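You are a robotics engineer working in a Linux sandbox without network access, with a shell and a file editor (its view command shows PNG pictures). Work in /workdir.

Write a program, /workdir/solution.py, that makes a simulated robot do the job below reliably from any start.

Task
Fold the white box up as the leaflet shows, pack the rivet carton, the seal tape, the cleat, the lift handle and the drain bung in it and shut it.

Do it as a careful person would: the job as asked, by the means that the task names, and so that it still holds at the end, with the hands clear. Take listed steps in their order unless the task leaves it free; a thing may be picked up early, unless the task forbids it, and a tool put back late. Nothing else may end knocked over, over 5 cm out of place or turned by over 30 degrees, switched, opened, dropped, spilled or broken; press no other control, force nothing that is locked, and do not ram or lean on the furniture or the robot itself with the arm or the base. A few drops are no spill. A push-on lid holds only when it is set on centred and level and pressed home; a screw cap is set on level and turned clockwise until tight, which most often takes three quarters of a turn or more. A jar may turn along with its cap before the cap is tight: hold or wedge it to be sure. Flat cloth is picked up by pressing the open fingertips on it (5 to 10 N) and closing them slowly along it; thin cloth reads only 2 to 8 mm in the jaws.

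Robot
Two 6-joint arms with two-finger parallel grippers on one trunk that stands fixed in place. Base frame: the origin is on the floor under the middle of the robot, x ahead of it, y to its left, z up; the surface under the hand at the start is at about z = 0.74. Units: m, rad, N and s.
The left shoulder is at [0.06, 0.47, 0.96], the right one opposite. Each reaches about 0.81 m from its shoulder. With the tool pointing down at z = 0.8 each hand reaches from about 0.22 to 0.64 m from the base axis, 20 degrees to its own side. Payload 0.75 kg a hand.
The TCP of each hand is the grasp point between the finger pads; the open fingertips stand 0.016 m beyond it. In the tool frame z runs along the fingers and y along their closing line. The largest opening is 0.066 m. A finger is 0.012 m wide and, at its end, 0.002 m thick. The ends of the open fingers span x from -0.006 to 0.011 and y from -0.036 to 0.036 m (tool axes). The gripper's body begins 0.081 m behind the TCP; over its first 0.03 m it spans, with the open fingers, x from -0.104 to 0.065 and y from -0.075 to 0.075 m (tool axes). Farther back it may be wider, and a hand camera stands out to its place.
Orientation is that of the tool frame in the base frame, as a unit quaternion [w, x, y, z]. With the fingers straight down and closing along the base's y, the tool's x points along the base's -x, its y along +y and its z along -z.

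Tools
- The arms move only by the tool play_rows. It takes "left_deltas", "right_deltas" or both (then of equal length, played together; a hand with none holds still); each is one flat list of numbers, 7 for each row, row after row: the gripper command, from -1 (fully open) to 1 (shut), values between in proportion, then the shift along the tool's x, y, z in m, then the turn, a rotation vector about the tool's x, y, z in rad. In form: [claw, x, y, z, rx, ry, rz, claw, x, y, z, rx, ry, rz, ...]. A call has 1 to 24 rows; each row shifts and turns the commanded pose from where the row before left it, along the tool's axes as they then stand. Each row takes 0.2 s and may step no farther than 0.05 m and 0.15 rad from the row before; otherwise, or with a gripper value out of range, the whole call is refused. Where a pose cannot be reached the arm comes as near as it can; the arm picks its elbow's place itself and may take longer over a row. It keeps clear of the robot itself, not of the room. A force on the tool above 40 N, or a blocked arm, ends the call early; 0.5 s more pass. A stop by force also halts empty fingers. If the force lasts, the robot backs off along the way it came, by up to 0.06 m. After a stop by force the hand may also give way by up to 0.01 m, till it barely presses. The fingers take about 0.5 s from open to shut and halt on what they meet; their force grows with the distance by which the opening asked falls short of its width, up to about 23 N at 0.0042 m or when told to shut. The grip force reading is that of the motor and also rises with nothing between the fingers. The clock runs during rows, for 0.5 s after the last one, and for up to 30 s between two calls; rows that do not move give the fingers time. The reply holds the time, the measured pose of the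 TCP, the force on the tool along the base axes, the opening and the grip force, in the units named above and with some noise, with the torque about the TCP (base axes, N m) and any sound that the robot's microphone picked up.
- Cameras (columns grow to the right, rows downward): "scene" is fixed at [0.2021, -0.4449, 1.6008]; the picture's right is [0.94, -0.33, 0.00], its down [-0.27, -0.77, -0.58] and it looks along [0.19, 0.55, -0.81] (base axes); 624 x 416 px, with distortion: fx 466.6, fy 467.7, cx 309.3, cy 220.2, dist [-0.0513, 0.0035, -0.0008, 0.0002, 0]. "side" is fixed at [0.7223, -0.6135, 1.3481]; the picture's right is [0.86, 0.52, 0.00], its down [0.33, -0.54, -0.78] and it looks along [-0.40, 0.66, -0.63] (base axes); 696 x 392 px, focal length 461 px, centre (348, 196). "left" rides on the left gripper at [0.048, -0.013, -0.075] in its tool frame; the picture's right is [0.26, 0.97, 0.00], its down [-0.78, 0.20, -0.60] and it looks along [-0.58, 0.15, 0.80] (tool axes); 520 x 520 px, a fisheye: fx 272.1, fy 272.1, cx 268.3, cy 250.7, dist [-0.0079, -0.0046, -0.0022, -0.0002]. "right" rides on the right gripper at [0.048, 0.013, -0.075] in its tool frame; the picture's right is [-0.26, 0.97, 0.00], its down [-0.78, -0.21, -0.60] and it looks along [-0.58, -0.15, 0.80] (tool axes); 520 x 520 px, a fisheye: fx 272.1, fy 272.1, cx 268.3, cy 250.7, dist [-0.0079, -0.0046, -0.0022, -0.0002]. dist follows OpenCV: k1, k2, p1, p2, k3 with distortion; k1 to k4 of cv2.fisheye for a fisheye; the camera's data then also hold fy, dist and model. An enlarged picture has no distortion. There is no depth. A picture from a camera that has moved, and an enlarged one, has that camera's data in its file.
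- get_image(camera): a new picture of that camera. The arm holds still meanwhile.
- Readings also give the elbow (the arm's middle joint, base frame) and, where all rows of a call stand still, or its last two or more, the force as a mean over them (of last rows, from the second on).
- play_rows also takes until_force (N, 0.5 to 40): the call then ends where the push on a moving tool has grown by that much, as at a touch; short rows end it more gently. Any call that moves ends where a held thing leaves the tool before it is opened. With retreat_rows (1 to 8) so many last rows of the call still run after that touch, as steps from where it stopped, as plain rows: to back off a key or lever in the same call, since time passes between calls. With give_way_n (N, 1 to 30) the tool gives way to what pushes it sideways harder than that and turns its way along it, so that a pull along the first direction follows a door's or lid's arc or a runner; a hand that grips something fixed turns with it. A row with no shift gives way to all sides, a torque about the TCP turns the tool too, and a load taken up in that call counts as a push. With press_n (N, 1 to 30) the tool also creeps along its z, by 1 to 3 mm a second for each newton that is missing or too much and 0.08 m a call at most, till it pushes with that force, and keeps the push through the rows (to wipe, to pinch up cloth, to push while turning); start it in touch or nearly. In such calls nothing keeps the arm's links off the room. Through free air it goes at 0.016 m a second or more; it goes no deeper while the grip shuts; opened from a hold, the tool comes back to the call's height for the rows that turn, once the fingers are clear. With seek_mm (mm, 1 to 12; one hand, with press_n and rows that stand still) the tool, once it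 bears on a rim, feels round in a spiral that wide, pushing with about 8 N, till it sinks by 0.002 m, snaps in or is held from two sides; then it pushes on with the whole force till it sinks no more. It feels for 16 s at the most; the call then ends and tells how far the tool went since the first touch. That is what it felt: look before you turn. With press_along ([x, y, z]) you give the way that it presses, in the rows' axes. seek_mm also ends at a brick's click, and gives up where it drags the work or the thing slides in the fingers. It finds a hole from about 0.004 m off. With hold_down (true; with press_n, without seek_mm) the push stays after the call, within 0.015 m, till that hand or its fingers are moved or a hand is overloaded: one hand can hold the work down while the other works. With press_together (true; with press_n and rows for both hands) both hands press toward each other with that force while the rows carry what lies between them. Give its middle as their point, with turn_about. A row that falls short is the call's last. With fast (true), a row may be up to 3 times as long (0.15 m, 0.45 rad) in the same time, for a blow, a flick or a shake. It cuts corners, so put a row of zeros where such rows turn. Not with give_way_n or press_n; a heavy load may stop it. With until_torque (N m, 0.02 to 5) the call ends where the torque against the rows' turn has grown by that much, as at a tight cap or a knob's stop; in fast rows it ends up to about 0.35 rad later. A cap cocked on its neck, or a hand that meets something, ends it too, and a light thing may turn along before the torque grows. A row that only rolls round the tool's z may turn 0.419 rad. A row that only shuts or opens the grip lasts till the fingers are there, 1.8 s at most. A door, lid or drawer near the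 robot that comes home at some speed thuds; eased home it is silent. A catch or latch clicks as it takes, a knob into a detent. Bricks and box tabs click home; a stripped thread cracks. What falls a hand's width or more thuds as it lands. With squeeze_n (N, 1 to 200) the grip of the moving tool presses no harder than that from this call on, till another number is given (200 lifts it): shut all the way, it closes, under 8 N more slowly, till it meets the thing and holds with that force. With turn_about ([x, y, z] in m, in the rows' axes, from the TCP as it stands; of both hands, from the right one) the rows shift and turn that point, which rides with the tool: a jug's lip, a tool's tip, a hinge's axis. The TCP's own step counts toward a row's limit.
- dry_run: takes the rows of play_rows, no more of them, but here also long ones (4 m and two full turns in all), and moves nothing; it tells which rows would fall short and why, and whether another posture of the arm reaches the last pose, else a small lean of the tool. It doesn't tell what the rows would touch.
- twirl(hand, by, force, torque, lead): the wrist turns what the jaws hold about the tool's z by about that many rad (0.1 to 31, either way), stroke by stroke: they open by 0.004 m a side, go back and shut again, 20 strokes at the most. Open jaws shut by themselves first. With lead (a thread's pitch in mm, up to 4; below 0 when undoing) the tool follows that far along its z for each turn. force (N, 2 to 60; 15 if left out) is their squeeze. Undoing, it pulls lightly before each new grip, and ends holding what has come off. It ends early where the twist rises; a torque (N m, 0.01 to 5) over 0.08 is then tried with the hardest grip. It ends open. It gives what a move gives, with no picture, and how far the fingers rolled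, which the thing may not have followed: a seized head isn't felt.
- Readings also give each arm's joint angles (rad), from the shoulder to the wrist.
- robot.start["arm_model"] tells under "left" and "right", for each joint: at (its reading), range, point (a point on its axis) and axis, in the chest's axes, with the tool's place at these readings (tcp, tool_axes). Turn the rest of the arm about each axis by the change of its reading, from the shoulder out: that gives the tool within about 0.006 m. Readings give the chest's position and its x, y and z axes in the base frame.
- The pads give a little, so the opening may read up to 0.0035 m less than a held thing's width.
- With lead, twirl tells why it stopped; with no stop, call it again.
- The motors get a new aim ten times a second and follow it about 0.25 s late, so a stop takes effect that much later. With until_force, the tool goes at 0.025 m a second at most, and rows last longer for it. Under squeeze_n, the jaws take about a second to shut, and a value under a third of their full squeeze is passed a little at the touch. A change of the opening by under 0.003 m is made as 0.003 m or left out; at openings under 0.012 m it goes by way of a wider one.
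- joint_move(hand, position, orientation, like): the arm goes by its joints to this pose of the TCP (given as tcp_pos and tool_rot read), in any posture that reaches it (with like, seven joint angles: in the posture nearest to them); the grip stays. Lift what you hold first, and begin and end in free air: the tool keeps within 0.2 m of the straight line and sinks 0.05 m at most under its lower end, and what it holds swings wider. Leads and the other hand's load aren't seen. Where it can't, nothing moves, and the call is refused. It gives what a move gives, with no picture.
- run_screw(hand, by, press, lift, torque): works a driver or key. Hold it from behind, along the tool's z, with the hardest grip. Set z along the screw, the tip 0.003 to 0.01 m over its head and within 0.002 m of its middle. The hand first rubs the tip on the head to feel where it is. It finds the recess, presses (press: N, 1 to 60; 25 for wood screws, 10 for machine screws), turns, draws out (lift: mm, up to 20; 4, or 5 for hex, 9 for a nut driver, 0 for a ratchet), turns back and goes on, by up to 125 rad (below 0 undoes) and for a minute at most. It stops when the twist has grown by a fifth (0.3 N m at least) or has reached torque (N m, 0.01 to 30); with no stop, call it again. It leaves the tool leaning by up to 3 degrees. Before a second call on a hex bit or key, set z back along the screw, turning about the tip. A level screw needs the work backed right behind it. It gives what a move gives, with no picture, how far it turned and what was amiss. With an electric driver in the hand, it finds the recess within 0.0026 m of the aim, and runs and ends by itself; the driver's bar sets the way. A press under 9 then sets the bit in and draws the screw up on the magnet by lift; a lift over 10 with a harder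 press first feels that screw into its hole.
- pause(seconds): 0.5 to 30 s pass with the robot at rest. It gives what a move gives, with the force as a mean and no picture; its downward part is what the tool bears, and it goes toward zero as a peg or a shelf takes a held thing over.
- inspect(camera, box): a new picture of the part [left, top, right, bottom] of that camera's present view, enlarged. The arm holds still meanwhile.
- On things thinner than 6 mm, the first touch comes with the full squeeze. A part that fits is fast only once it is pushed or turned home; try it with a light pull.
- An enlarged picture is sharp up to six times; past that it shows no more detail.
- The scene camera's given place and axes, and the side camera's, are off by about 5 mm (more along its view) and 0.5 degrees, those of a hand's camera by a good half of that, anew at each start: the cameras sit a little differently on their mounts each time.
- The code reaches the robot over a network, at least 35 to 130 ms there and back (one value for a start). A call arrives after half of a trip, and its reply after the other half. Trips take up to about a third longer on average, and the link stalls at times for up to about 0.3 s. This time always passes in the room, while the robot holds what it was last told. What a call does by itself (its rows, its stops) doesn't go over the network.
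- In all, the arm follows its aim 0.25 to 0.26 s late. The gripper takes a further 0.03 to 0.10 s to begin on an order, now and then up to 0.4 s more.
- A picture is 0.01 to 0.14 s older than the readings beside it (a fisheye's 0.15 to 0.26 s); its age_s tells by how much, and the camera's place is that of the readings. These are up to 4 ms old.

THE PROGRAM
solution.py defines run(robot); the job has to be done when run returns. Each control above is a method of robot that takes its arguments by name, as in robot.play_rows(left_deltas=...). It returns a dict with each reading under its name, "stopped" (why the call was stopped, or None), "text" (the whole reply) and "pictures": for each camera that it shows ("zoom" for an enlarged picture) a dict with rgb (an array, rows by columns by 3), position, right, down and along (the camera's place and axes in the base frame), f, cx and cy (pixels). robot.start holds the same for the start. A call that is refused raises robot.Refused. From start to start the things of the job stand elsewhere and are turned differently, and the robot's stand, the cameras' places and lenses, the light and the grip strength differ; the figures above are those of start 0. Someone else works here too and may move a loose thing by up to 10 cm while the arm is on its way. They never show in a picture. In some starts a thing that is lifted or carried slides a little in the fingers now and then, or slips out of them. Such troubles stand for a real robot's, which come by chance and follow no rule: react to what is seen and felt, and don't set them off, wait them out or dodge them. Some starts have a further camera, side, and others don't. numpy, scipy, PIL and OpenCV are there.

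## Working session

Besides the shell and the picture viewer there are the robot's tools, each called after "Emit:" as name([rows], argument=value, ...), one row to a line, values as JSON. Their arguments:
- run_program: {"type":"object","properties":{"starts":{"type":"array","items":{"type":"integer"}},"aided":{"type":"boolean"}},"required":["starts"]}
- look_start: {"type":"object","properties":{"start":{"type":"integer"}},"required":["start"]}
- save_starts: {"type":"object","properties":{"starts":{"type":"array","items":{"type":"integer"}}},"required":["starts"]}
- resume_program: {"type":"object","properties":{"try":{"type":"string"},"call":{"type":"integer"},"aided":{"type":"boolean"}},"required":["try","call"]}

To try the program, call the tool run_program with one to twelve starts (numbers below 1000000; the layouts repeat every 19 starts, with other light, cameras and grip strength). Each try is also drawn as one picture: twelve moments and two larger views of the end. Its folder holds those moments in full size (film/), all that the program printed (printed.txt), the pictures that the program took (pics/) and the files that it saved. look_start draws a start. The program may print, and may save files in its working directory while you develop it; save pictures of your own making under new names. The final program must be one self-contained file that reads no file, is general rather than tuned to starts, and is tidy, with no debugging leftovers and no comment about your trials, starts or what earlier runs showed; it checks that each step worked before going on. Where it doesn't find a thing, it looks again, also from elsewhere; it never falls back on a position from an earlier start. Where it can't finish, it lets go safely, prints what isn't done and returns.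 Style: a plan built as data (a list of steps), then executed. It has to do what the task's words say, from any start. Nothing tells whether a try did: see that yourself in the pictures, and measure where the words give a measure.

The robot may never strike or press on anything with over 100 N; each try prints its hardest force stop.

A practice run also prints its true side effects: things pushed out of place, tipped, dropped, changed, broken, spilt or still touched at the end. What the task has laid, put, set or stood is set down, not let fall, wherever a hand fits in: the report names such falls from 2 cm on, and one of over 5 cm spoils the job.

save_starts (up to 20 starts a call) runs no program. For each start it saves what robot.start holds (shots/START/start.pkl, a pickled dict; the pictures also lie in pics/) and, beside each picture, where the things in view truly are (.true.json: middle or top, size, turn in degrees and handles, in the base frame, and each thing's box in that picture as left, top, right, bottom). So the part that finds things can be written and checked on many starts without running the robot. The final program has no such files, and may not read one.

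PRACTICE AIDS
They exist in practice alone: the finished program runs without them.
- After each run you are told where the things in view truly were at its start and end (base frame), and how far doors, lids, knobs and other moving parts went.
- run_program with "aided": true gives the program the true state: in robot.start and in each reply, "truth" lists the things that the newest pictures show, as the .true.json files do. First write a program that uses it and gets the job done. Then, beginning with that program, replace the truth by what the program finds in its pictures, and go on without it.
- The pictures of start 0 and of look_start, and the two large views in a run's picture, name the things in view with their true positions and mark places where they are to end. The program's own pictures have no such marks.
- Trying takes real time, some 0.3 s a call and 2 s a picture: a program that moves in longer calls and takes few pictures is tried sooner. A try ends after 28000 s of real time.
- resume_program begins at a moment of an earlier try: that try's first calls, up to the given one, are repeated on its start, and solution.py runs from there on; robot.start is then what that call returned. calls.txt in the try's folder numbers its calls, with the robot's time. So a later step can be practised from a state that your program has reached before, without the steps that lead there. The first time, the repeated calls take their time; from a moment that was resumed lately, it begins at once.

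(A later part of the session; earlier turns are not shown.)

Emit:
resume_program(try="037_start8", call=228, aided=true)

```text
start 8: the program ran to its end; ended at 446 s after 24 calls; force stops 0; side effects: none; picture: runs/039_start8/film.png
truly, at the start (base frame, m): white box middle [0.414, 0.066, 0.741], turned -7.0 degrees; rivet carton middle [0.511, -0.313, 0.75], turned 100.0 degrees; white box inside top [0.415, 0.068, 0.743], turned -7.0 degrees; seal tape middle [0.511, -0.202, 0.749], turned 89.0 degrees; cleat middle [0.635, -0.118, 0.749], turned 175.0 degrees; lift handle middle [0.582, -0.198, 0.75], turned 102.0 degrees; drain bung middle [0.419, -0.19, 0.75], turned 17.0 degrees; lamp rocker middle [0.37, -0.38, 0.759], turned -87.0 degrees; voltmeter middle [0.455, -0.395, 0.754], turned -86.0 degrees; lamp rocker middle [0.37, -0.436, 0.759], turned -94.0 degrees; cube relay middle [0.53, -0.405, 0.758], turned -85.0 degrees; power outlet barrel middle [0.455, -0.47, 0.76], turned -90.0 degrees; lamp rocker middle [0.37, -0.492, 0.759], turned -88.0 degrees; white box left side middle [0.289, 0.081, 0.741], turned to 0.0 degrees (shut 90.0, open 0.0); cube relay middle [0.53, -0.471, 0.758], turned -93.0 degrees; white box left front ear middle [0.277, -0.021, 0.741], turned to -0.0 degrees (shut 90.0, open 0.0)
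truly, at the end (base frame, m): white box middle [0.375, 0.073, 0.742], turned -10.0 degrees; rivet carton middle [0.511, -0.313, 0.75], turned 100.0 degrees; white box inside top [0.375, 0.075, 0.743], turned -10.0 degrees; seal tape middle [0.511, -0.202, 0.749], turned 89.0 degrees; cleat middle [0.635, -0.118, 0.749], turned 175.0 degrees; lift handle middle [0.582, -0.198, 0.75], turned 102.0 degrees; drain bung middle [0.419, -0.19, 0.75], turned 17.0 degrees; white box wall top middle [0.362, 0.001, 0.791], turned to 79.5 degrees (shut 90.0, open 0.0); white box inner wall middle [0.362, 0.004, 0.768], turned to 99.6 degrees (shut 90.0, open 0.0); white box front wall middle [0.361, -0.003, 0.766], turned to 89.5 degrees (shut 90.0, open 0.0); white box right front ear middle [0.433, -0.012, 0.766], turned to 89.6 degrees (shut 90.0, open 0.0); white box left side middle [0.275, 0.091, 0.766], turned to 90.0 degrees (shut 90.0, open 0.0); white box right side middle [0.475, 0.055, 0.766], turned to 89.1 degrees (shut 90.0, open 0.0); white box left back ear middle [0.315, 0.159, 0.766], turned to 87.5 degrees (shut 90.0, open 0.0); white box right back ear middle [0.462, 0.133, 0.766], turned to 86.9 degrees (shut 90.0, open 0.0); white box back wall middle [0.393, 0.173, 0.742], turned to -0.1 degrees (shut 90.0, open 0.0)
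truly, parts that move: white box left side turns from 90 (shut) to 0 (open) degrees: 0 at the start, 0 to 90 on the way, 90 at the end; white box left front ear turns from 90 (shut) to 0 (open) degrees: -0 at the start, -0 to -0 on the way, -0 at the end; white box front wall turns from 90 (shut) to 0 (open) degrees: 88.5 at the start, 88.5 to 90.5 on the way, 89.5 at the end; white box inner wall turns from 90 (shut) to 0 (open) degrees: 54.7 at the start, 53.3 to 109.8 on the way, 99.6 at the end; white box wall top turns from 90 (shut) to 0 (open) degrees: 96.3 at the start, 70.3 to 96.3 on the way, 79.5 at the end; white box right side turns from 90 (shut) to 0 (open) degrees: 90 at the start, 89.1 to 90.1 on the way, 89.1 at the end; white box left back ear turns from 90 (shut) to 0 (open) degrees: 87.8 at the start, 87.5 to 87.8 on the way, 87.5 at the end; white box right back ear turns from 90 (shut) to 0 (open) degrees: 87.2 at the start, 86.9 to 87.2 on the way, 86.9 at the end
```

```bash
cd /workdir; W=230 bash dev/o.sh 4 260
```

```text
runs/039_start8
230 shut | r [ -2.3 -73.4  17.9] e[0.7 0.2 5. ] F[ 0.  -2.   1.2] g9.5
    23.6 [90.5, 70.3, 109.8] []
233 level | r [ -1.1 -74.4   7.6] e[ 1.9 -2.9 -3.9] F[0.8 5.4 4.2] g8.8
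    22.2 [90.4, 70.6, 109.6] []
236 12 | r [ -1.2 -74.5   7.6] e[ 1.8 -3.  -3.9] F[0.6 4.4 2.9] g9.2
    12.6 [90.4, 71.0, 109.1] []
239 8 | r [ -1.2 -74.6   7.5] e[ 1.8 -3.1 -4. ] F[1.1 4.8 2.1] g9.5
    7.5 [90.0, 72.5, 107.7] []
242 5 | r [ -1.1 -74.5   6.7] e[ 1.9 -3.  -4.8] F[0.9 5.8 3.4] g9.9
    5.2 [89.8, 78.6, 101.8] []
245 3 | r [ -1.9 -76.3   6.4] e[ 1.1 -4.8 -5.1] F[-0.4  4.8  4.6] g9.9
    3.0 [89.6, 79.5, 100.9] []
248 open | r [ -1.  -77.2   7.8] e[ 0.9 -0.9  1.3] F[ 0.2  7.6 -0. ] g40.1
    0.1 [89.5, 79.4, 99.6] []
251 free | r [  0.8 -79.2  74.9] e[ 1.8 -2.  -2.9] F[ 0.2  4.1 -2.6] g40.5
    0.1 [89.5, 79.5, 99.6] []
== snap 252 end t=445.5
```

View /workdir/pics/a.png

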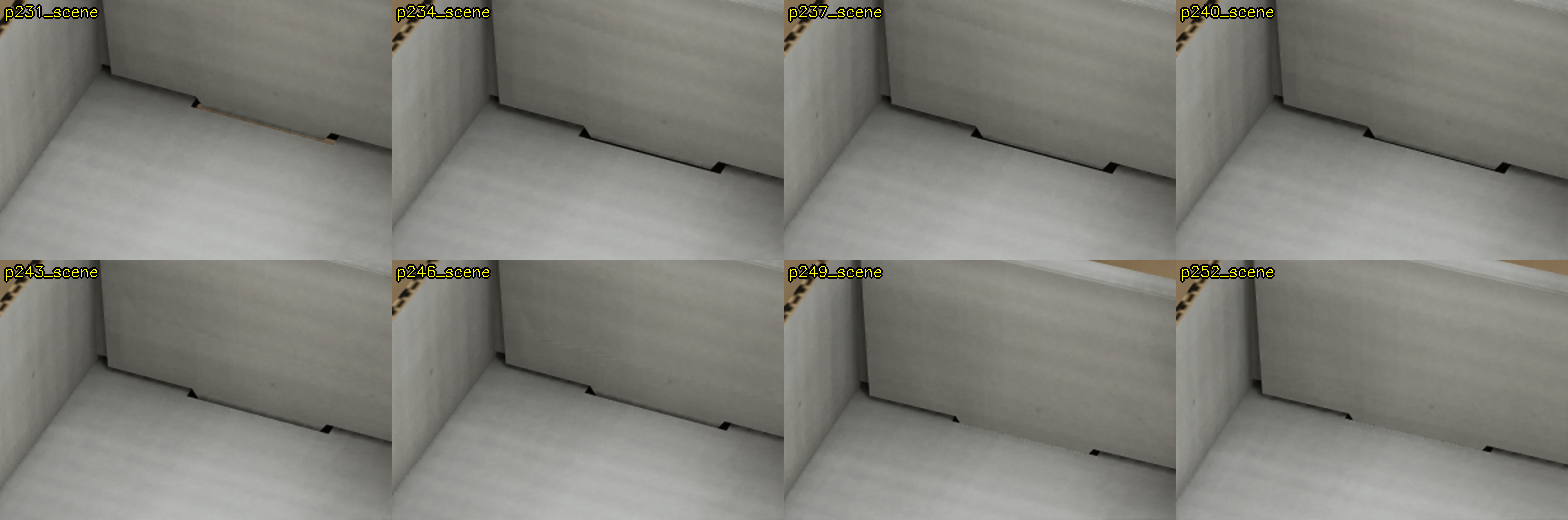

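```bash
cd /workdir; tail -28 runs/039_start8/calls.txt | cut -c1-200; grep -il click runs/03*/*.txt
```

```text
225 416.2 s play_rows
226 417.1 s play_rows
227 419.7 s pause
228 419.7 s inspect
229 421.9 s play_rows
230 423.5 s pause
231 423.5 s inspect
232 424.9 s play_rows
233 426.4 s pause
234 426.5 s inspect
235 428.1 s play_rows
236 429.6 s pause
237 429.7 s inspect
238 431.3 s play_rows
239 432.8 s pause
240 432.9 s inspect
241 434.4 s play_rows
242 436.0 s pause
243 436.0 s inspect
244 437.6 s play_rows
245 439.2 s pause
246 439.2 s inspect
247 440.6 s play_rows
248 442.1 s pause
249 442.2 s inspect
250 443.9 s play_rows
251 445.5 s pause
252 445.5 s inspect
```

```bash
cd /workdir
cat > dev/e14.py <<'EOF'
def experiment(j):
    rig=j.rig; j.box=Box(0.375,0.0725,np.radians(-10)).copy({n:j.box[n] for n in NAMES}).copy({'front':90,'top':85,'inner':95,'far':90,'near':90})
    def rep(t):
        show(t,"right"); peek(0,-60,0.13)
    def g(f): return pin(j.box,-10,-68,10,90,f,40).but(UP*0.05)
    j.press(right=g(6)); rep(6)
    for f in (11,16,21,28):
        rig.move(rest=4,right=g(f)); rep(f)
    j.lift("right",by=0.04); rig.wait(3); rep("free")
EOF
python3 dev/mk.py e14 039 252
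```

```text
(no output)
```

Emit:
resume_program(try="039_start8", call=252, aided=true)

```text
start 8: the program ran to its end; ended at 465 s after 14 calls; force stops 0; side effects: none; picture: runs/040_start8/film.png
truly, at the start (base frame, m): white box middle [0.414, 0.066, 0.741], turned -7.0 degrees; rivet carton middle [0.511, -0.313, 0.75], turned 100.0 degrees; white box inside top [0.415, 0.068, 0.743], turned -7.0 degrees; seal tape middle [0.511, -0.202, 0.749], turned 89.0 degrees; cleat middle [0.635, -0.118, 0.749], turned 175.0 degrees; lift handle middle [0.582, -0.198, 0.75], turned 102.0 degrees; drain bung middle [0.419, -0.19, 0.75], turned 17.0 degrees; lamp rocker middle [0.37, -0.38, 0.759], turned -87.0 degrees; voltmeter middle [0.455, -0.395, 0.754], turned -86.0 degrees; lamp rocker middle [0.37, -0.436, 0.759], turned -94.0 degrees; cube relay middle [0.53, -0.405, 0.758], turned -85.0 degrees; power outlet barrel middle [0.455, -0.47, 0.76], turned -90.0 degrees; lamp rocker middle [0.37, -0.492, 0.759], turned -88.0 degrees; white box left side middle [0.289, 0.081, 0.741], turned to 0.0 degrees (shut 90.0, open 0.0); cube relay middle [0.53, -0.471, 0.758], turned -93.0 degrees; white box left front ear middle [0.277, -0.021, 0.741], turned to -0.0 degrees (shut 90.0, open 0.0)
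truly, at the end (base frame, m): white box middle [0.375, 0.072, 0.742], turned -10.0 degrees; rivet carton middle [0.511, -0.313, 0.75], turned 100.0 degrees; white box inside top [0.375, 0.074, 0.743], turned -10.0 degrees; seal tape middle [0.511, -0.202, 0.749], turned 89.0 degrees; cleat middle [0.635, -0.118, 0.749], turned 175.0 degrees; lift handle middle [0.582, -0.198, 0.75], turned 102.0 degrees; drain bung middle [0.419, -0.19, 0.75], turned 17.0 degrees; white box wall top middle [0.361, 0.0, 0.791], turned to 81.5 degrees (shut 90.0, open 0.0); white box inner wall middle [0.362, 0.004, 0.767], turned to 97.6 degrees (shut 90.0, open 0.0); white box front wall middle [0.361, -0.003, 0.766], turned to 89.5 degrees (shut 90.0, open 0.0); white box right front ear middle [0.433, -0.013, 0.767], turned to 89.6 degrees (shut 90.0, open 0.0); white box left side middle [0.275, 0.091, 0.766], turned to 90.0 degrees (shut 90.0, open 0.0); white box right side middle [0.475, 0.054, 0.766], turned to 88.9 degrees (shut 90.0, open 0.0); white box left back ear middle [0.315, 0.159, 0.766], turned to 87.5 degrees (shut 90.0, open 0.0); white box right back ear middle [0.461, 0.132, 0.767], turned to 86.9 degrees (shut 90.0, open 0.0); white box back wall middle [0.393, 0.172, 0.742], turned to -0.0 degrees (shut 90.0, open 0.0)
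truly, parts that move: white box left side turns from 90 (shut) to 0 (open) degrees: 0 at the start, 0 to 90 on the way, 90 at the end; white box left front ear turns from 90 (shut) to 0 (open) degrees: -0 at the start, -0 to -0 on the way, -0 at the end; white box inner wall turns from 90 (shut) to 0 (open) degrees: 53.4 at the start, 53.4 to 109.8 on the way, 97.6 at the end; white box front wall turns from 90 (shut) to 0 (open) degrees: 90.5 at the start, 89.5 to 90.5 on the way, 89.5 at the end; white box wall top turns from 90 (shut) to 0 (open) degrees: 95.5 at the start, 70.3 to 95.5 on the way, 81.5 at the end; white box right side turns from 90 (shut) to 0 (open) degrees: 90.1 at the start, 88.9 to 90.1 on the way, 88.9 at the end; white box left back ear turns from 90 (shut) to 0 (open) degrees: 87.6 at the start, 87.5 to 87.6 on the way, 87.5 at the end; white box right back ear turns from 90 (shut) to 0 (open) degrees: 87 at the start, 86.9 to 87 on the way, 86.9 at the end
```

```bash
cd /workdir; W=230 bash dev/o.sh
```

```text
runs/040_start8
  !! call 254 ['heard: click, click'] None
254 6 | r [ -9.9 -71.1  52.4] e[ 0.1 -3.1 -1.5] F[-1.  -0.4 12.8] g39.8
    pic 255 box off [0 0 1] 0 far=89 fbe=87 ffe=90 front=90 inner=98 nbe=88 near=90 top=81
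256 11 | r [ -9.9 -71.1  52.4] e[ 0.1 -3.1 -1.5] F[-0.4  0.7 16.4] g40.1
    pic 257 box off [0 0 1] 0 far=89 fbe=87 ffe=90 front=90 inner=98 nbe=88 near=90 top=81
258 16 | r [-10.1 -71.5  52.3] e[-0.1 -3.5 -1.6] F[-0.7 -0.3 20.4] g40.5
    pic 259 box off [0 0 2] 0 far=89 fbe=87 ffe=90 front=90 inner=98 nbe=88 near=90 top=81
260 21 | r [-10.  -71.9  51.6] e[-0.  -3.9 -2.3] F[-0.1  2.5 24.6] g40.1
    pic 261 box off [0 0 2] 0 far=89 fbe=87 ffe=90 front=90 inner=98 nbe=88 near=90 top=81
262 28 | r [-10.5 -73.3  51.9] e[-0.5 -5.3 -2.1] F[-0.9  0.4 31.5] g40.5
    pic 263 box off [0 0 3] 0 tilt 1 far=89 fbe=87 ffe=90 front=90 inner=98 nbe=88 near=90 top=82
265 free | r [-11.7 -73.9  89.4] e[-1.2 -0.7 -2.5] F[-0.   0.5 -2.7] g40.5
    pic 266 box off [0 0 2] 0 far=89 fbe=87 ffe=90 front=90 inner=98 nbe=88 near=90 top=82
== snap 266 end t=464.7
```

```bash
cd /workdir
cat > /tmp/e.py <<'EOF'
exec(open('/workdir/dev/ed.py').read())
put('moves','''
def pitched(box, degrees):
    """The box tipped up on its front edge."""
    other, edge, turn = box.copy(), np.array([0, -0.078, 0]), rx(np.radians(degrees))
    other.t = box.t @ pose(edge - turn @ edge, turn)
    return other


def wall_grip(box, aside, gap=0):
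    """The jaws across the double front wall."""
    return Goal(box.t[:3] @ [-0.01, -0.073, 0.02, 1], box.t[:3, :3] @ aim(lean(aside, 0), x=level(180)), gap / 1000)


def wing_turn(box, s, angles):
    name = SIDES[s] + " wing"
    return [grip(box.copy({name: a}), name, 125 * s, 230, -90 - 15 * s, -s) for a in angles]


def flap_turn(box, camera, angles):
    return [grip(box.copy({"flap": a}), "flap", 0, 290, -90, camera) for a in angles]


def panel_push(box, name, along, radius, angle, camera, clear=0):
    """The outer finger of the open hand behind a panel that stands at angle on a part lying flat."""
    _, place, out = PANELS[name][:3]
    off, up = polar(radius, angle) + polar(1.5 + clear, angle - 90)
    u, v = np.where(np.abs(out), place, along) + off * np.array(out)
    return at(box, (u, v, max(1.5 + up, 5)), -UP, camera, 60, finger=np.degrees(np.arctan2(out[1], out[0])))
''')
EOF
python3 /tmp/e.py; cat > /tmp/t.py <<'EOF'
exec(open('/workdir/dev/off.py').read())
tray={n:90 for n in NAMES if n in('front','top','inner','near','far') or n.endswith(' ear')}
def scan(f,xs=(.30,.33,.36,.39),ys=(.08,.12,.16),yaws=(-15,0,12,25),top=3):
    res=[]
    for x,y,a in itertools.product(xs,ys,yaws):
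        b=Box(x,y,np.radians(a)).copy(tray); P,bb=f(b); res.append((min(rig.room(**P),box_room(bb)),x,y,a,P,bb))
    for yy in ys:
      for r,x,y,a,P,b in sorted([r for r in res if r[2]==yy],key=lambda r:-r[0])[:1]: print(f'  {r*1000:.0f}',round(x,3),round(y,3),a,f'box {box_room(b)*1000:.0f};',why(**P),sum(r[0]>0.003 for r in res if r[2]==yy))
for p in (20,35):
    for s in (-1,1):
        print('wing',s,p); scan(lambda b:(dict(right=wall_grip(pitched(b,p),25),left=wing_turn(pitched(b,p),s,(0,35,70,100))),pitched(b,p)))
    for c in (-1,1):
        print('flap',c,p); scan(lambda b:(dict(right=wall_grip(pitched(b,p),25),left=flap_turn(pitched(b,p),c,(0,30,60,90,115))),pitched(b,p)))
EOF
python3 /tmp/t.py
```

```text
wing -1 20
  -39 0.3 0.08 25 box -20; left deck -39@0, left joints -3@3, right joints -0@0 0
  -39 0.3 0.12 25 box -20; left deck -39@0, left joints -8@3, right joints 5@0 0
  -50 0.3 0.16 -15 box -4; right deck -17@0, left joints -6@2, left deck 9@0 0
wing 1 20
  6 0.39 0.08 12 box 10; right things 6@0, right joints 6@0, left things 21@0 3
  10 0.33 0.12 0 box 12; left things 10@0, right joints 16@0, left joints 23@0 3
  12 0.33 0.16 0 box 12; left things 15@0, right joints 18@0, left joints 22@0 2
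flap -1 20
  11 0.33 0.08 0 box 12; right things 11@0, right joints 11@0, right deck 25@0 7
  19 0.36 0.12 -15 box 27; right joints 19@0, left joints 29@0, right things 29@0 7
  16 0.36 0.16 0 box 38; right joints 16@0, right things 29@0, left joints 37@0 6
flap 1 20
  -50 0.3 0.08 -15 box -4; right deck -17@0, left joints -8@2, right things 14@0 0
  -50 0.3 0.12 -15 box -4; right deck -17@0, left joints -1@2, right joints 22@0 0
  -50 0.3 0.16 -15 box -4; right deck -17@0, left joints 6@2, right joints 15@0 0
wing -1 35
  -2 0.3 0.08 25 box -2; right things 1@0, right joints 3@0, left joints 11@3 0
  6 0.36 0.12 25 box 16; right joints 6@0, left joints 9@0, right things 9@0 2
  4 0.33 0.16 25 box 31; right joints 4@0, left joints 4@0, right things 9@0 1
wing 1 35
  -0 0.33 0.08 0 box 13; right joints -0@0, right things 2@0, right deck 25@0 0
  6 0.36 0.12 25 box 16; right joints 6@0, right things 9@0, left joints 31@3 2
  7 0.36 0.16 25 box 13; right joints 7@0, right things 9@0, left joints 37@3 2
flap -1 35
  -0 0.33 0.08 0 box 13; right joints -0@0, right things 2@0, left joints 6@4 0
  9 0.36 0.12 -15 box 26; right things 9@0, right joints 11@0, left joints 20@4 2
  15 0.36 0.16 -15 box 40; right joints 15@0, right things 16@0, left joints 25@4 4
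flap 1 35
  -2 0.3 0.08 25 box -2; left joints -2@0, right things 1@0, right joints 3@0 0
  -50 0.3 0.12 -15 box -7; right deck -25@0, right joints 2@0, left joints 4@1 0
  -50 0.3 0.16 -15 box -7; right deck -25@0, left joints 1@2, right joints 14@0 0
```

```bash
cd /workdir; cat > /tmp/e.py <<'EOF'
exec(open('/workdir/dev/ed.py').read())
put('moves','''
def wing_turn(box, s, angles):
    name = SIDES[s] + " wing"
    return [grip(box.copy({name: a}), name, 127 * s, 234, -90 - s * np.interp(a, [30, 140], [5, 33]), -s) for a in angles]


def flap_turn(box, poses):
    """The flap held by its faces while back wall, lid and flap go through these angles."""
    return [grip(box.copy(dict(zip(("back", "lid", "flap"), p))), "flap", 0, 290, np.interp(sum(p), [60, 150], [-90, -65]), -1)
            for p in poses]


def floor_pins(box):
    """Ways for the right hand to hold the tray down."""
    return [pin(box, u, v, tilt, 90, 14) for u in (0, -30) for v, tilt in ((-10, 28), (5, 35))]
''')
cut('moves','panel_push')
EOF
python3 /tmp/e.py; cat > dev/tscan.py <<'EOF'
exec(open('/workdir/dev/off.py').read())
tray={n:90 for n in NAMES if n in('front','top','inner','near','far') or n.endswith(' ear')}
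def scan(f,xs=(.30,.33,.36,.39),ys=(.08,.13,.18),yaws=(-15,0,12,25),st=tray):
    res=[]
    for x,y,a in itertools.product(xs,ys,yaws):
        b=Box(x,y,np.radians(a)).copy(st); P=f(b); res.append((min(rig.room(**P),box_room(b)),x,y,a,P,b))
    for yy in ys:
      for r,x,y,a,P,b in sorted([r for r in res if r[2]==yy],key=lambda r:-r[0])[:1]: print(f'  {r*1000:.0f}',round(x,3),round(y,3),a,f'box {box_room(b)*1000:.0f};',why(**P),'#',sum(r[0]>0.003 for r in res if r[2]==yy))
EOF
cat > /tmp/t.py <<'EOF'
exec(open('/workdir/dev/tscan.py').read())
st={**tray,'back':49,'lid':18}
for nm,R in (('grip',lambda b:wall_grip(b,25)),('pin',lambda b:floor_pins(b)[0])):
    for s in (-1,1):
        print('wing',s,nm); scan(lambda b:dict(right=R(b),left=wing_turn(b,s,(0,40,80,120,155))),st=st)
    print('flap',nm); scan(lambda b:dict(right=R(b),left=flap_turn(b,np.linspace((49,18,0),(33,4,110),5))),st=st)
    print('stand',nm); scan(lambda b:dict(right=R(b),left=flap_turn(b,[(40,0,0),(88,0,0),(88,40,0)])),st=st)
EOF
python3 /tmp/t.py
```

```text
wing -1 grip
  18 0.36 0.08 0 box 28; right joints 18@0, right things 19@0, left joints 20@0 # 5
  10 0.36 0.13 12 box 18; right joints 10@0, left joints 19@0, left deck 35@0 # 3
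  -2 0.36 0.18 25 box 0; right joints -2@0, left joints 20@0, left deck 32@0 # 0
wing 1 grip
  18 0.36 0.08 0 box 28; right joints 18@0, left joints 18@4, right things 19@0 # 7
  10 0.36 0.13 12 box 18; right joints 10@0, left joints 21@4, right things 49@0 # 5
  -2 0.36 0.18 25 box 0; right joints -2@0, left joints 26@4, right things 50@0 # 0
flap grip
  18 0.36 0.08 0 box 28; right joints 18@0, right things 19@0, the other arm 34@4 # 7
  10 0.36 0.13 12 box 18; right joints 10@0, left joints 34@4, the other arm 34@4 # 5
  -2 0.36 0.18 25 box 0; right joints -2@0, left joints 33@4, the other arm 34@4 # 0
stand grip
  -21 0.39 0.08 25 box -1; the other arm -21@2, left joints -19@2, right joints 18@0 # 0
  -39 0.36 0.13 0 box 28; the other arm -39@2, right joints 8@0, left joints 19@2 # 0
  -29 0.39 0.18 -15 box -3; the other arm -29@2, right joints -19@0, left joints 37@0 # 0
wing -1 pin
  13 0.36 0.08 0 box 28; right joints 13@0, the other arm 17@3, right things 18@0 # 5
  6 0.33 0.13 0 box 12; right joints 6@0, left joints 16@0, the other arm 17@3 # 1
  -10 0.3 0.18 0 box -10; right joints -4@0, left joints 8@0, the other arm 17@3 # 0
wing 1 pin
  14 0.36 0.08 -15 box 14; right joints 15@0, left joints 15@4, the other arm 17@3 # 7
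  9 0.33 0.13 -15 box 31; right joints 9@0, left joints 11@4, the other arm 17@3 # 3
  -1 0.3 0.18 -15 box 1; right joints -1@0, left joints 8@4, right deck 15@0 # 0
flap pin
  2 0.39 0.08 0 box 10; the other arm 2@4, right joints 9@0, right things 18@0 # 0
  2 0.36 0.13 0 box 28; the other arm 2@4, right joints 2@0, left joints 42@4 # 0
  -1 0.3 0.18 -15 box 1; right joints -1@0, the other arm 2@4, right deck 15@0 # 0
stand pin
  -31 0.39 0.08 25 box -1; the other arm -31@2, left joints -19@2, right joints -2@0 # 0
  -39 0.39 0.13 12 box -2; the other arm -39@2, right joints -19@0, left joints 3@2 # 0
  -32 0.39 0.18 -15 box -3; the other arm -32@2, right joints -19@0, left joints 37@0 # 0
```

```bash
cd /workdir; cat > /tmp/e.py <<'EOF'
exec(open('/workdir/dev/ed.py').read())
put('job','''
    def reach_in(self, hand, goal, gap, back=0.04):
        """Come to a grip along the fingers, with open jaws."""
        self.go(hand, goal.but(-back * goal.r[:, 2], gap=gap))

    def take(self, hand, goal, gap):
        self.rig.move(speed=0.07, **{hand: goal.but(gap=gap)})
        self.rig.settle(hand, 0.002, tries=2)
        self.rig.move(rest=2, **{hand: goal})

    def let_go(self, hand, gap, back=0.04):
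        here = self.rig.here(hand).but(gap=gap)
        self.rig.move(rest=1, **{hand: [here, here, here, here.but(-back * here.r[:, 2])]})

    def stand_lid(self):
        rig = self.rig
        self.reach_in("right", wall_grip(self.box, 20), 0.04, 0.05)
        self.take("right", wall_grip(self.box, 20), 0.04)
        flat = self.box
        rig.move(rest=1, right=[wall_grip(pitched(flat, a), 20).but(push=-3 * UP) for a in (0, 11, 22)])
        self.box = pitched(flat, 19)
        self.reach_in("left", flap_turn(self.box, [(0, 0, 0)])[0], 0.064)
        show("pitched"), peek(0, 100, 0.25), peek(r=0, cams=["left"]), snap("pitched")
        self.take("left", flap_turn(self.box, [(0, 0, 0)])[0], 0.064)
        steps = [(pitched(flat, 19 - 19 * k), (35 * k, 0, 0)) for k in (0.33, 0.66, 1)]
        rig.move(right=[wall_grip(box, 20).but(push=-4 * UP) for box, _ in steps], left=[flap_turn(box, [p])[0] for box, p in steps])
        self.box = flat
        rig.move(left=flap_turn(flat, np.linspace((35, 0, 0), (88, 8, 0), 6)))
        rig.wait(3)
        show("back up"), peek(0, 60, 0.2, w=100)
        rig.move(left=flap_turn(flat, np.linspace((88, 8, 0), (55, 42, 0), 4)))
        rig.wait(3)
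        show("lid bent"), peek(0, 60, 0.2, w=100)
        rig.move(left=flap_turn(flat, np.linspace((55, 42, 0), (49, 19, 0), 3)))
        self.let_go("left", 0.05)
        self.watch(["scene", "left"], 0.01, loose=["back", "lid", "flap"])

    def fold_wing(self, s):
        rig, name = self.rig, SIDES[s] + " wing"
        path = wing_turn(self.box, s, np.linspace(self.box[name], 158, 10))
        self.reach_in("left", path[0], 0.045)
        self.take("left", path[0], 0.045)
        rig.move(speed=0.07, left=path)
        rig.wait(3)
        show(name), peek(0, 60, 0.2, w=100)
        rig.move(speed=0.07, left=wing_turn(self.box, s, (140, 120, 105, 90)))
        self.let_go("left", 0.025)
        self.box[name] = 88
        self.watch(["scene", "left"], 0.006, loose=[name, "back", "lid", "flap"], play=20)
''')
EOF
python3 /tmp/e.py; cat > dev/e14.py <<'EOF'
def experiment(j):
    j.stand_lid(); snap('stand')
    for s in (1,-1): j.fold_wing(s); snap('wing')
EOF
python3 dev/mk.py e14 040 266; sed -i 's/^Job.watch=show=peek=compare=Rig.wait=nothing/Job.watch=show=peek=compare=Rig.wait=Rig.look=nothing/' dev/dry.py; sed -i 's/        self.let_go("left", 0.05)$/        self.let_go("left", 0.05)\n        self.box = flat.copy({"back": 49, "lid": 19})/' dev/job.py;  python3 dev/mk.py e14 040 266; python3 dev/dry.py
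```

```text
== pitched
== stand
== wing
== wing
== end
cpu 0
```

Emit:
resume_program(try="040_start8", call=266, aided=true)

```text
start 8: the program ran to its end; ended at 551 s after 44 calls; force stops 1, the hardest at 46 N; side effects: kit box front is still touched; kit box inner is still touched; kit box left dust is still touched; picture: runs/041_start8/film.png
truly, at the start (base frame, m): white box middle [0.414, 0.066, 0.741], turned -7.0 degrees; rivet carton middle [0.511, -0.313, 0.75], turned 100.0 degrees; white box inside top [0.415, 0.068, 0.743], turned -7.0 degrees; seal tape middle [0.511, -0.202, 0.749], turned 89.0 degrees; cleat middle [0.635, -0.118, 0.749], turned 175.0 degrees; lift handle middle [0.582, -0.198, 0.75], turned 102.0 degrees; drain bung middle [0.419, -0.19, 0.75], turned 17.0 degrees; lamp rocker middle [0.37, -0.38, 0.759], turned -87.0 degrees; voltmeter middle [0.455, -0.395, 0.754], turned -86.0 degrees; lamp rocker middle [0.37, -0.436, 0.759], turned -94.0 degrees; cube relay middle [0.53, -0.405, 0.758], turned -85.0 degrees; power outlet barrel middle [0.455, -0.47, 0.76], turned -90.0 degrees; lamp rocker middle [0.37, -0.492, 0.759], turned -88.0 degrees; white box left side middle [0.289, 0.081, 0.741], turned to 0.0 degrees (shut 90.0, open 0.0); cube relay middle [0.53, -0.471, 0.758], turned -93.0 degrees; white box left front ear middle [0.277, -0.021, 0.741], turned to -0.0 degrees (shut 90.0, open 0.0)
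truly, at the end (base frame, m): white box middle [0.382, 0.067, 0.741], turned -12.0 degrees; rivet carton middle [0.511, -0.313, 0.75], turned 100.0 degrees; white box inside top [0.383, 0.069, 0.743], turned -12.0 degrees; seal tape middle [0.511, -0.202, 0.749], turned 89.0 degrees; cleat middle [0.635, -0.118, 0.749], turned 175.0 degrees; lift handle middle [0.582, -0.198, 0.75], turned 102.0 degrees; drain bung middle [0.419, -0.19, 0.75], turned 17.0 degrees; white box inner wall middle [0.367, -0.001, 0.767], turned to 98.3 degrees (shut 90.0, open 0.0); white box front wall middle [0.366, -0.008, 0.766], turned to 90.1 degrees (shut 90.0, open 0.0); white box wall top middle [0.367, -0.004, 0.791], turned to 82.2 degrees (shut 90.0, open 0.0); white box left lid wing middle [0.309, 0.275, 0.796], turned to 2.3 degrees (shut 90.0, open 0.0); white box right front ear middle [0.438, -0.02, 0.767], turned to 89.7 degrees (shut 90.0, open 0.0); white box left side middle [0.283, 0.089, 0.766], turned to 89.9 degrees (shut 90.0, open 0.0); white box right side middle [0.482, 0.046, 0.766], turned to 88.9 degrees (shut 90.0, open 0.0); white box lid flap middle [0.439, 0.329, 0.833], turned to 1.3 degrees (shut 90.0, open 0.0); white box lid middle [0.421, 0.248, 0.794], turned to -2.7 degrees (shut 90.0, open 0.0)
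truly, parts that move: white box left side turns from 90 (shut) to 0 (open) degrees: 0 at the start, 0 to 90 on the way, 89.9 at the end; white box left front ear turns from 90 (shut) to 0 (open) degrees: -0 at the start, -0 to 89.6 on the way, 89.6 at the end; white box wall top turns from 90 (shut) to 0 (open) degrees: 79.5 at the start, 79.5 to 82.3 on the way, 82.2 at the end; white box inner wall turns from 90 (shut) to 0 (open) degrees: 99.6 at the start, 97.6 to 99.6 on the way, 98.3 at the end; white box front wall turns from 90 (shut) to 0 (open) degrees: 89.5 at the start, 89.5 to 90.5 on the way, 90.1 at the end; white box right side turns from 90 (shut) to 0 (open) degrees: 89.1 at the start, 88.9 to 89.1 on the way, 88.9 at the end; white box left back ear turns from 90 (shut) to 0 (open) degrees: 87.5 at the start, 87.5 to 88.3 on the way, 88.3 at the end; white box right back ear turns from 90 (shut) to 0 (open) degrees: 86.9 at the start, 86.9 to 87.7 on the way, 87.6 at the end
```

```bash
cd /workdir; W=230 bash dev/o.sh 5 330 | sed -E 's/ (far|fbe|ffe|front|inner|nbe|near|nfe|top)=[0-9]+//g'
```

```text
runs/041_start8
271 pitched | l [  2.4 308.3 135.2] e[ 2.4 -3.2  1. ] F[ 0.1 -0.7  1.6] g66.0 | r [ -9.6 -79.1  18.4] e[ 0.4 -2.5 -2. ] F[ 0.1  6.3 -0.7] g8.5
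    pic 272 box off [-1 -5  4] 0 tilt 21
    pic 273 box off [-1 -5  4] 0 tilt 21
== snap 273 pitched t=477.9
280 back up | l [  0.9  66.8 217.3] e[0.9 5.7 3.3] F[-4.3  5.   0.5] g2.0 | r [ -7.8 -74.6  18.3] e[ 2.2 -1.6 -1.7] F[-0.4 -5.6  5.3] g8.5
    pic 281 box off [ 0 -1  1] 0 back=83 lid=12
283 lid bent | l [  1.1  86.  217.3] e[ 1.1  1.3 12.4] F[ 2.1 -3.   7.7] g2.0 | r [ -7.8 -74.6  18.3] e[ 2.2 -1.6 -1.7] F[ 0.  -5.3  4.8] g8.5
    pic 284 box off [ 0 -1  1] 0 back=79 flap=6 lid=10
    seen 288 box off [ 6 -3  2] 1(82)
== snap 288 stand t=500.0
294 far wing | l [ 68.4 139.2 137. ] e[ 0.1 -0.6  0.5] F[ 4.4 -3.4 -1.6] g0.0 | r [ -1.6 -75.5  18.3] e[ 1.9 -0.7 -1.7] F[-0.2 -3.9  4.9] g8.5
    pic 295 box off [ 6 -3  1] 1
    seen 299 box off [6 0 1] 0
== snap 299 wing t=520.5
  ?? call 305 (-14, 'left joints', 3) fold_wing
  !! call 305 ['left hand out of reach, approached as far as the arm can: row 10 (row 10: joint 6 at its end (1 is at the shoulder); short by 0.005 m and 0.105 rad)'] None
  !! call 306 ['left hand out of reach, approached as far as the arm can: row 1 (row 1: joint 6 at its end (1 is at the shoulder); short by 0.005 m and 0.105 rad)'] None
307 near wing | l [-118.9  192.   109.2] e[-50.7  -8.9  10.3] F[-2.7  0.8 -0.7] g2.0 | r [ -3.1 -73.6  18.3] e[ 1.8 -0.5 -1.7] F[ 0.6 -3.3  4.1] g8.5
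    pic 308 box off [6 0 1] 0 nw=45
  !! call 309 ["left hand out of reach, approached as far as the arm can: row 8 (row 8: the arm would meet the robot's body; short by 0.003 m and 0.087 rad)"] None
  !! call 310 ['stopped in row 10 (left hand): the force on the tool passed its limit at 46 N (the readings are from after the stop); the commanded pose is now the measured one'] stopped in row 10 (left hand): the force on the too
  File "solution.py", line 1192, in let_go
    self.rig.move(rest=1, **{hand: [here, here, here, here.but(-back * here.r[:, 2])]})
  File "solution.py", line 1325, in move_checked
    return _move(self, speed, rest, trims, squeeze, **paths)
  File "solution.py", line 730, in move
    raise Trouble(stop)
<run_path>.Trouble: stopped in row 10 (left hand): the force on the tool passed its limit at 46 N (the readings are from after the stop); the commanded pose is now the measured one

== snap 310 end t=550.8
```

View /workdir/pics/a.png

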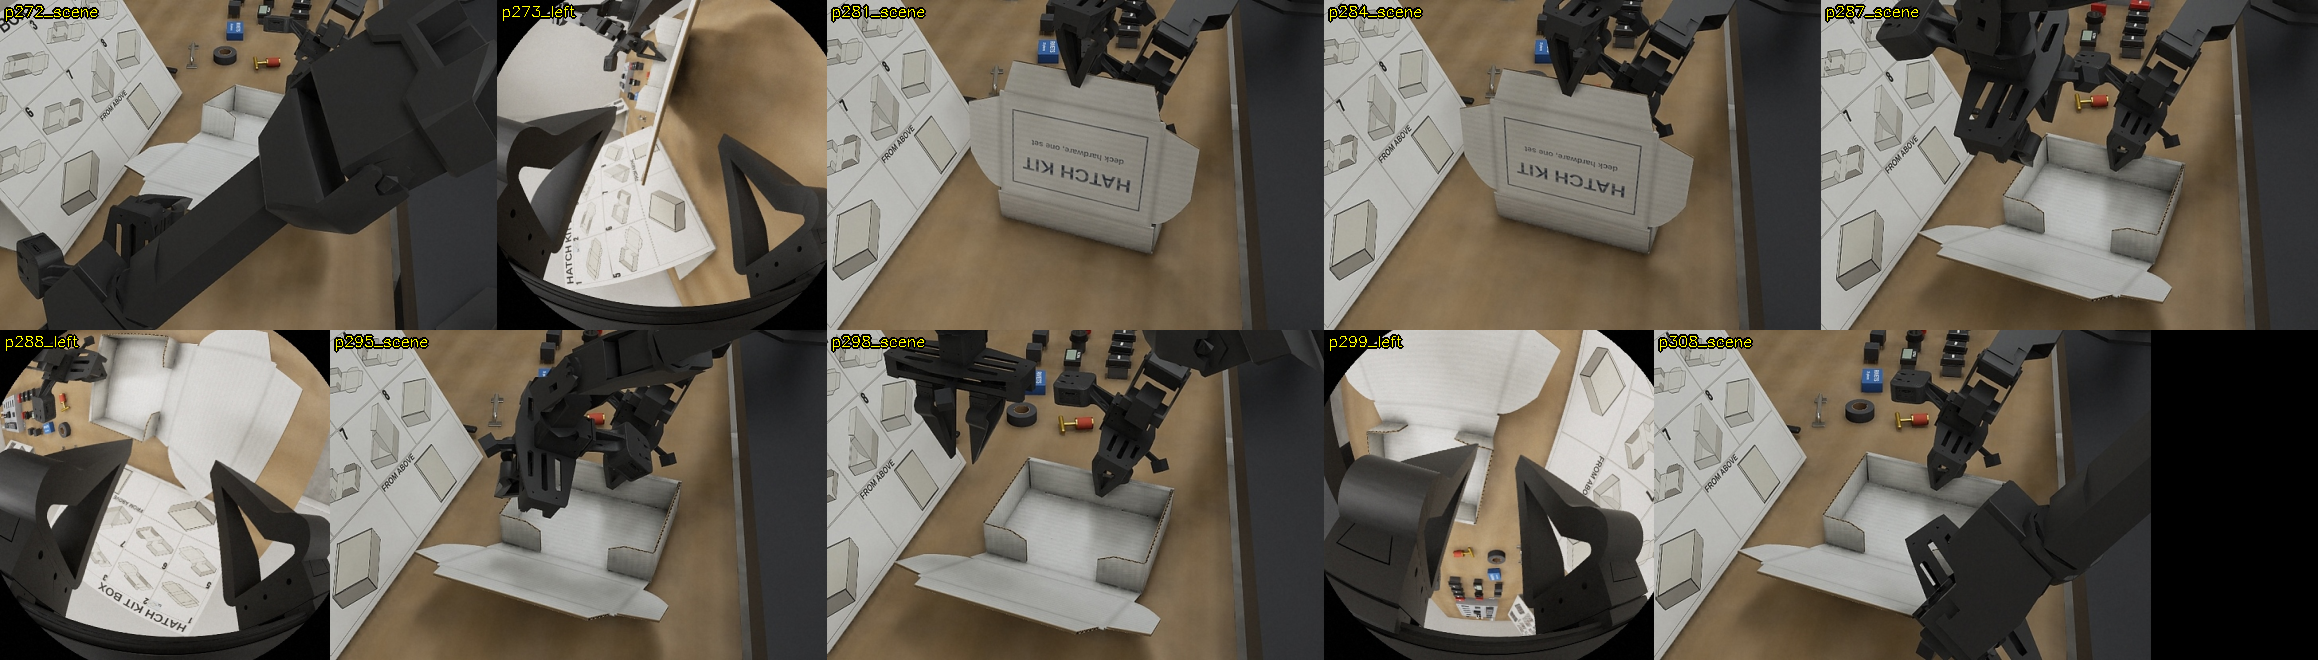

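```bash
cd /workdir; cat > /tmp/e.py <<'EOF'
exec(open('/workdir/dev/ed.py').read())
ed('vision','''        self.hidden = cv2.dilate(bulk, np.ones((9, 9))).astype(np.float32)
''','''        self.hidden = cv2.dilate(bulk, np.ones((9, 9))).astype(np.float32)

    @functools.cached_property
    def to_rim(self):
        """For each of twelve directions: how far each pixel is from a step that way from white to brown."""
        gx, gy = (cv2.Sobel(-self.pale, cv2.CV_32F, k, 1 - k) for k in (1, 0))
        steps = (cv2.Canny(np.int16(gx * 1000), np.int16(gy * 1000), 110, 220, L2gradient=True) > 0) & (self.hidden == 0)
        way = np.arctan2(gy, gx)
        return np.array([cv2.distanceTransform(np.uint8(~(steps & (np.cos(way - k * np.pi / 6) > 0.9))), cv2.DIST_L2, 3)
                         for k in range(12)])

    def support(self, p, n, slack):
        """How well (0 to 1) rim points with pixel normals n lie on such steps, when they may be off by slack (m)."""
        u = np.round(self.project(p)).astype(int)
        inside = np.clip(u, 0, np.array(self.pale.shape[::-1]) - 1)
        way = np.round(np.arctan2(n[:, 1], n[:, 0]) * 6 / np.pi).astype(int) % 12
        reach = 1.5 + slack * self.f[0] / np.linalg.norm(p - self.t[:3, 3], axis=-1)
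        return np.maximum(1 - self.to_rim[way, inside[..., 1], inside[..., 0]] / reach, 0) * (u == inside).all(-1)
''','''def table_grid(''','''def seek_place(box, views, shift, turn, pick=slice(None)):
    """Move the box on the table, by up to shift and turn, to where its rims are best seen."""
    cell = max(shift / 14, 0.003)
    offsets = table_grid((0, 0), round(shift / cell) * cell, cell, 0).reshape(-1, 1, 3)
    rims, centre, best = [v.rims(box, pick) for v in views], box.t[:3, 3], (-1, None)
    for a in np.linspace(-turn, turn, 1 + 2 * int(turn * 0.15 / cell + 0.5)):
        score = sum(v.support((p[free][::2] - centre) @ rz(a).T + centre + offsets, n[free][::2], 1.5 * cell).sum(1)
                    for v, (p, _, n, free) in zip(views, rims))
        score = (score + 1) * (1 - 0.1 * (offsets[:, 0] ** 2).sum(1) / shift ** 2 - 0.1 * (a / turn) ** 2)
        best = max(best, (score.max(), np.r_[offsets[score.argmax(), 0], 0, 0, a]), key=lambda pair: pair[0])
    box.t = nudged(box.t, best[1])


def seek_crease(box, views, name, low, high):
    """Set a crease to the angle at which the rims that it carries are best seen."""
    pick, prior = np.flatnonzero(CARRIED[EDGE_PANEL, INDEX[name]]), box[name]

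    def score(angle):
        rims = [v.rims(box.copy({name: angle}), pick) for v in views]
        seen = sum(v.support(p[free], n[free], 0.003).sum() for v, (p, _, n, free) in zip(views, rims))
        return seen - 2 * abs(angle - prior) / (high - low)

    box[name] = max(np.arange(low, high + 1, 2.0), key=score)


def table_grid(''')
ed('base','import itertools\n','import functools\nimport itertools\n')
put('vision','''
def locate(box, views, shift, loose):
    """Fit the box to pictures; it may be off by shift (m), and the creases in loose anywhere in their ranges."""
    firm = np.flatnonzero(~CARRIED[EDGE_PANEL][:, [INDEX[name] for name in loose]].any(1))
    seek_place(box, views, shift, min(7 * shift, 0.6), firm)
    if shift > 0.04:
        seek_place(box, views, 0.02, 0.14, firm)
    for name, (low, high) in loose.items():
        seek_crease(box, views, name, low, high)
    creases = np.radians([0] + [5 if name in loose else 2.5 for name in NAMES[1:]])
    refine(box, views, (7, 5, 4, 3, 2, 2), [0.004, 0.004, 0, 0, 0, 0.025], creases, [0.0005] * 3 + [0.002] * 3)
    return sum(v.matched.astype(int) for v in views), sum(v.sought.astype(int) for v in views)
''')
EOF
python3 /tmp/e.py; cat > dev/vt.py <<'EOF'
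exec(open('/workdir/dev/load.py').read())
TRUE_NAME = {'front wall': 'front', 'wall top': 'top', 'inner wall': 'inner', 'back wall': 'back', 'lid': 'lid', 'lid flap': 'flap'}
for a_, b_ in (('left', 'near'), ('right', 'far')):
    TRUE_NAME.update({a_ + ' side': b_, a_ + ' front ear': b_ + ' front ear', a_ + ' back ear': b_ + ' back ear', a_ + ' lid wing': b_ + ' wing'})
def short(n): return ''.join(w[0] for w in n.split()) if ' ' in n else n
def view_of(run,e):
    d=glob.glob(f'/workdir/runs/{run}*')[0]; t=e['t']
    v=View(dict(rgb=cv2.imread(glob.glob(f"{d}/p{e['n']:03d}_*")[0])[:,:,::-1].copy(),f=e['f'][0],fy=e['f'][1],cx=e['c'][0],cy=e['c'][1],model=e['model'],dist=e['dist'],right=t[:3,0],down=t[:3,1],along=t[:3,2],position=t[:3,3]),e['name'],e['q'])
    return v
def true_box(es,box):
    b=box.copy(); seen=set()
    for e in es:
        for t in e.get('truth') or []:
            if t['name']=='white box': b.t=Box(*t['centre'][:2],np.radians(t['yaw'])).t
            elif 'now' in t and t['name'][10:] in TRUE_NAME: b[TRUE_NAME[t['name'][10:]]]=t['now']; seen.add(TRUE_NAME[t['name'][10:]])
    return b,seen
def draw(v,box):
    im=v.rgb[:,:,::-1].copy(); p,u,n,free=v.rims(box)
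    for q in u[free]: cv2.circle(im,tuple(np.round(q).astype(int)),1,(0,0,255),-1)
    return im
def sheet(ims,h=420,cols=4,f='/workdir/pics/a.png'):
    ims=[cv2.resize(i,(int(i.shape[1]*h/i.shape[0]),h),interpolation=cv2.INTER_AREA) for i in ims]
    rows=[np.hstack(ims[k:k+cols]) for k in range(0,len(ims),cols)]; W=max(r.shape[1] for r in rows)
    cv2.imwrite(f,np.vstack([np.pad(r,((0,0),(0,W-r.shape[1]),(0,0))) for r in rows]))
EOF
cat > /tmp/t.py <<'EOF'
exec(open('/workdir/dev/vt.py').read())
rng=np.random.default_rng(0); ims=[]
for run,ns,loose in (('032',(127,128),{'near back ear':(-30,120)}),('032',(140,141),{'far back ear':(-30,120)}),('032',(163,164),{'far front ear':(-30,120)}),('032',(186,),{}),('032',(187,),{}),('032',(188,),{}),('032',(203,204),{'front':(0,70)}),('032',(209,210),{'front':(0,90)}),('041',(288,),{'back':(10,90)}),('041',(287,),{'back':(10,90)}),('041',(298,299),{'back':(10,90),'far wing':(-20,120)})):
    j,log=load(run); es=[log[n] for n in ns]; b=Box(0,0,0); b.t,b.angles=es[0]['box']; tb,seen=true_box(es,b)
    if run=='041': tb=tb.copy({'back':44,'lid':0,'flap':0,'far wing':0,'near wing':0})
    for shift in (0.015,0.11):
        views=[view_of(run,e) for e in es]; g=tb.copy({n:rng.uniform(*r) for n,r in loose.items()}); g.t=nudged(g.t,np.r_[rng.uniform(-.7,.7,2)*shift,0,0,0,rng.uniform(-.7,.7)*min(7*shift,.6)])
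        t0=time.time(); m,s=locate(g,views,shift,loose)
        print(run,ns,shift,(difference(g.t,tb.t)[[0,1,5]]*[1000,1000,57.3]).round(1),f'{m.sum()}/{s.sum()}',{short(n):round(g[n]-tb[n]) for n in NAMES if abs(g[n]-tb[n])>2.5},round(time.time()-t0,1))
    ims.append(draw(views[-1],g))
sheet([ims[k] for k in (0,3,5,7,8,9,10)]+[np.uint8(255*(views[-1].to_rim.min(0)>0.5))[...,None].repeat(3,2)],380)
EOF
python3 /tmp/t.py
```

```text
032 (127, 128) 0.015 [-4.3  1.8 -0.4] 418/474 {} 0.3
032 (127, 128) 0.11 [-4.3  1.9 -0.4] 418/474 {} 1.0
032 (140, 141) 0.015 [-4.4  1.8  0.3] 365/412 {} 0.3
032 (140, 141) 0.11 [-4.4  1.8  0.3] 361/412 {} 0.9
032 (163, 164) 0.015 [-4.2  2.   0.2] 377/506 {'ffe': 7} 0.2
032 (163, 164) 0.11 [-4.2  2.   0.2] 380/506 {'ffe': 7} 1.0
032 (186,) 0.015 [-4.9  1.  -0.3] 190/271 {} 0.1
032 (186,) 0.11 [-4.9  1.  -0.3] 195/271 {} 0.5
032 (187,) 0.015 [-5.   1.1 -0.2] 194/254 {} 0.1
032 (187,) 0.11 [-5.   1.1 -0.2] 194/254 {} 0.4
032 (188,) 0.015 [-5.6  1.4 -0.3] 169/241 {} 0.1
032 (188,) 0.11 [-5.3  1.6 -0.3] 167/241 {} 0.3
032 (203, 204) 0.015 [-5.2  2.5  0.3] 318/373 {'nfe': 5, 'far': -5} 0.2
032 (203, 204) 0.11 [-5.2  2.4  0.3] 307/373 {'nfe': 4, 'far': -5} 0.7
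032 (209, 210) 0.015 [-3.5  2.3  0.3] 323/372 {} 0.2
032 (209, 210) 0.11 [-3.2  2.3  0.3] 318/373 {} 0.6
041 (288,) 0.015 [-5.1  2.4 -0.6] 228/329 {'back': -9} 0.1
041 (288,) 0.11 [-10.  -20.5  -0.3] 85/333 {'front': 4, 'top': -6, 'inner': -7, 'back': -24} 0.3
041 (287,) 0.015 [-4.1  2.4 -0.5] 297/382 {'back': -9} 0.1
041 (287,) 0.11 [-7.3 72.  31.1] 22/190 {'back': 29} 0.1
041 (298, 299) 0.015 [-5.3  1.2 -0.4] 454/622 {'back': -10} 0.3
041 (298, 299) 0.11 [-5.3  1.2 -0.4] 454/622 {'back': -10} 0.7
```

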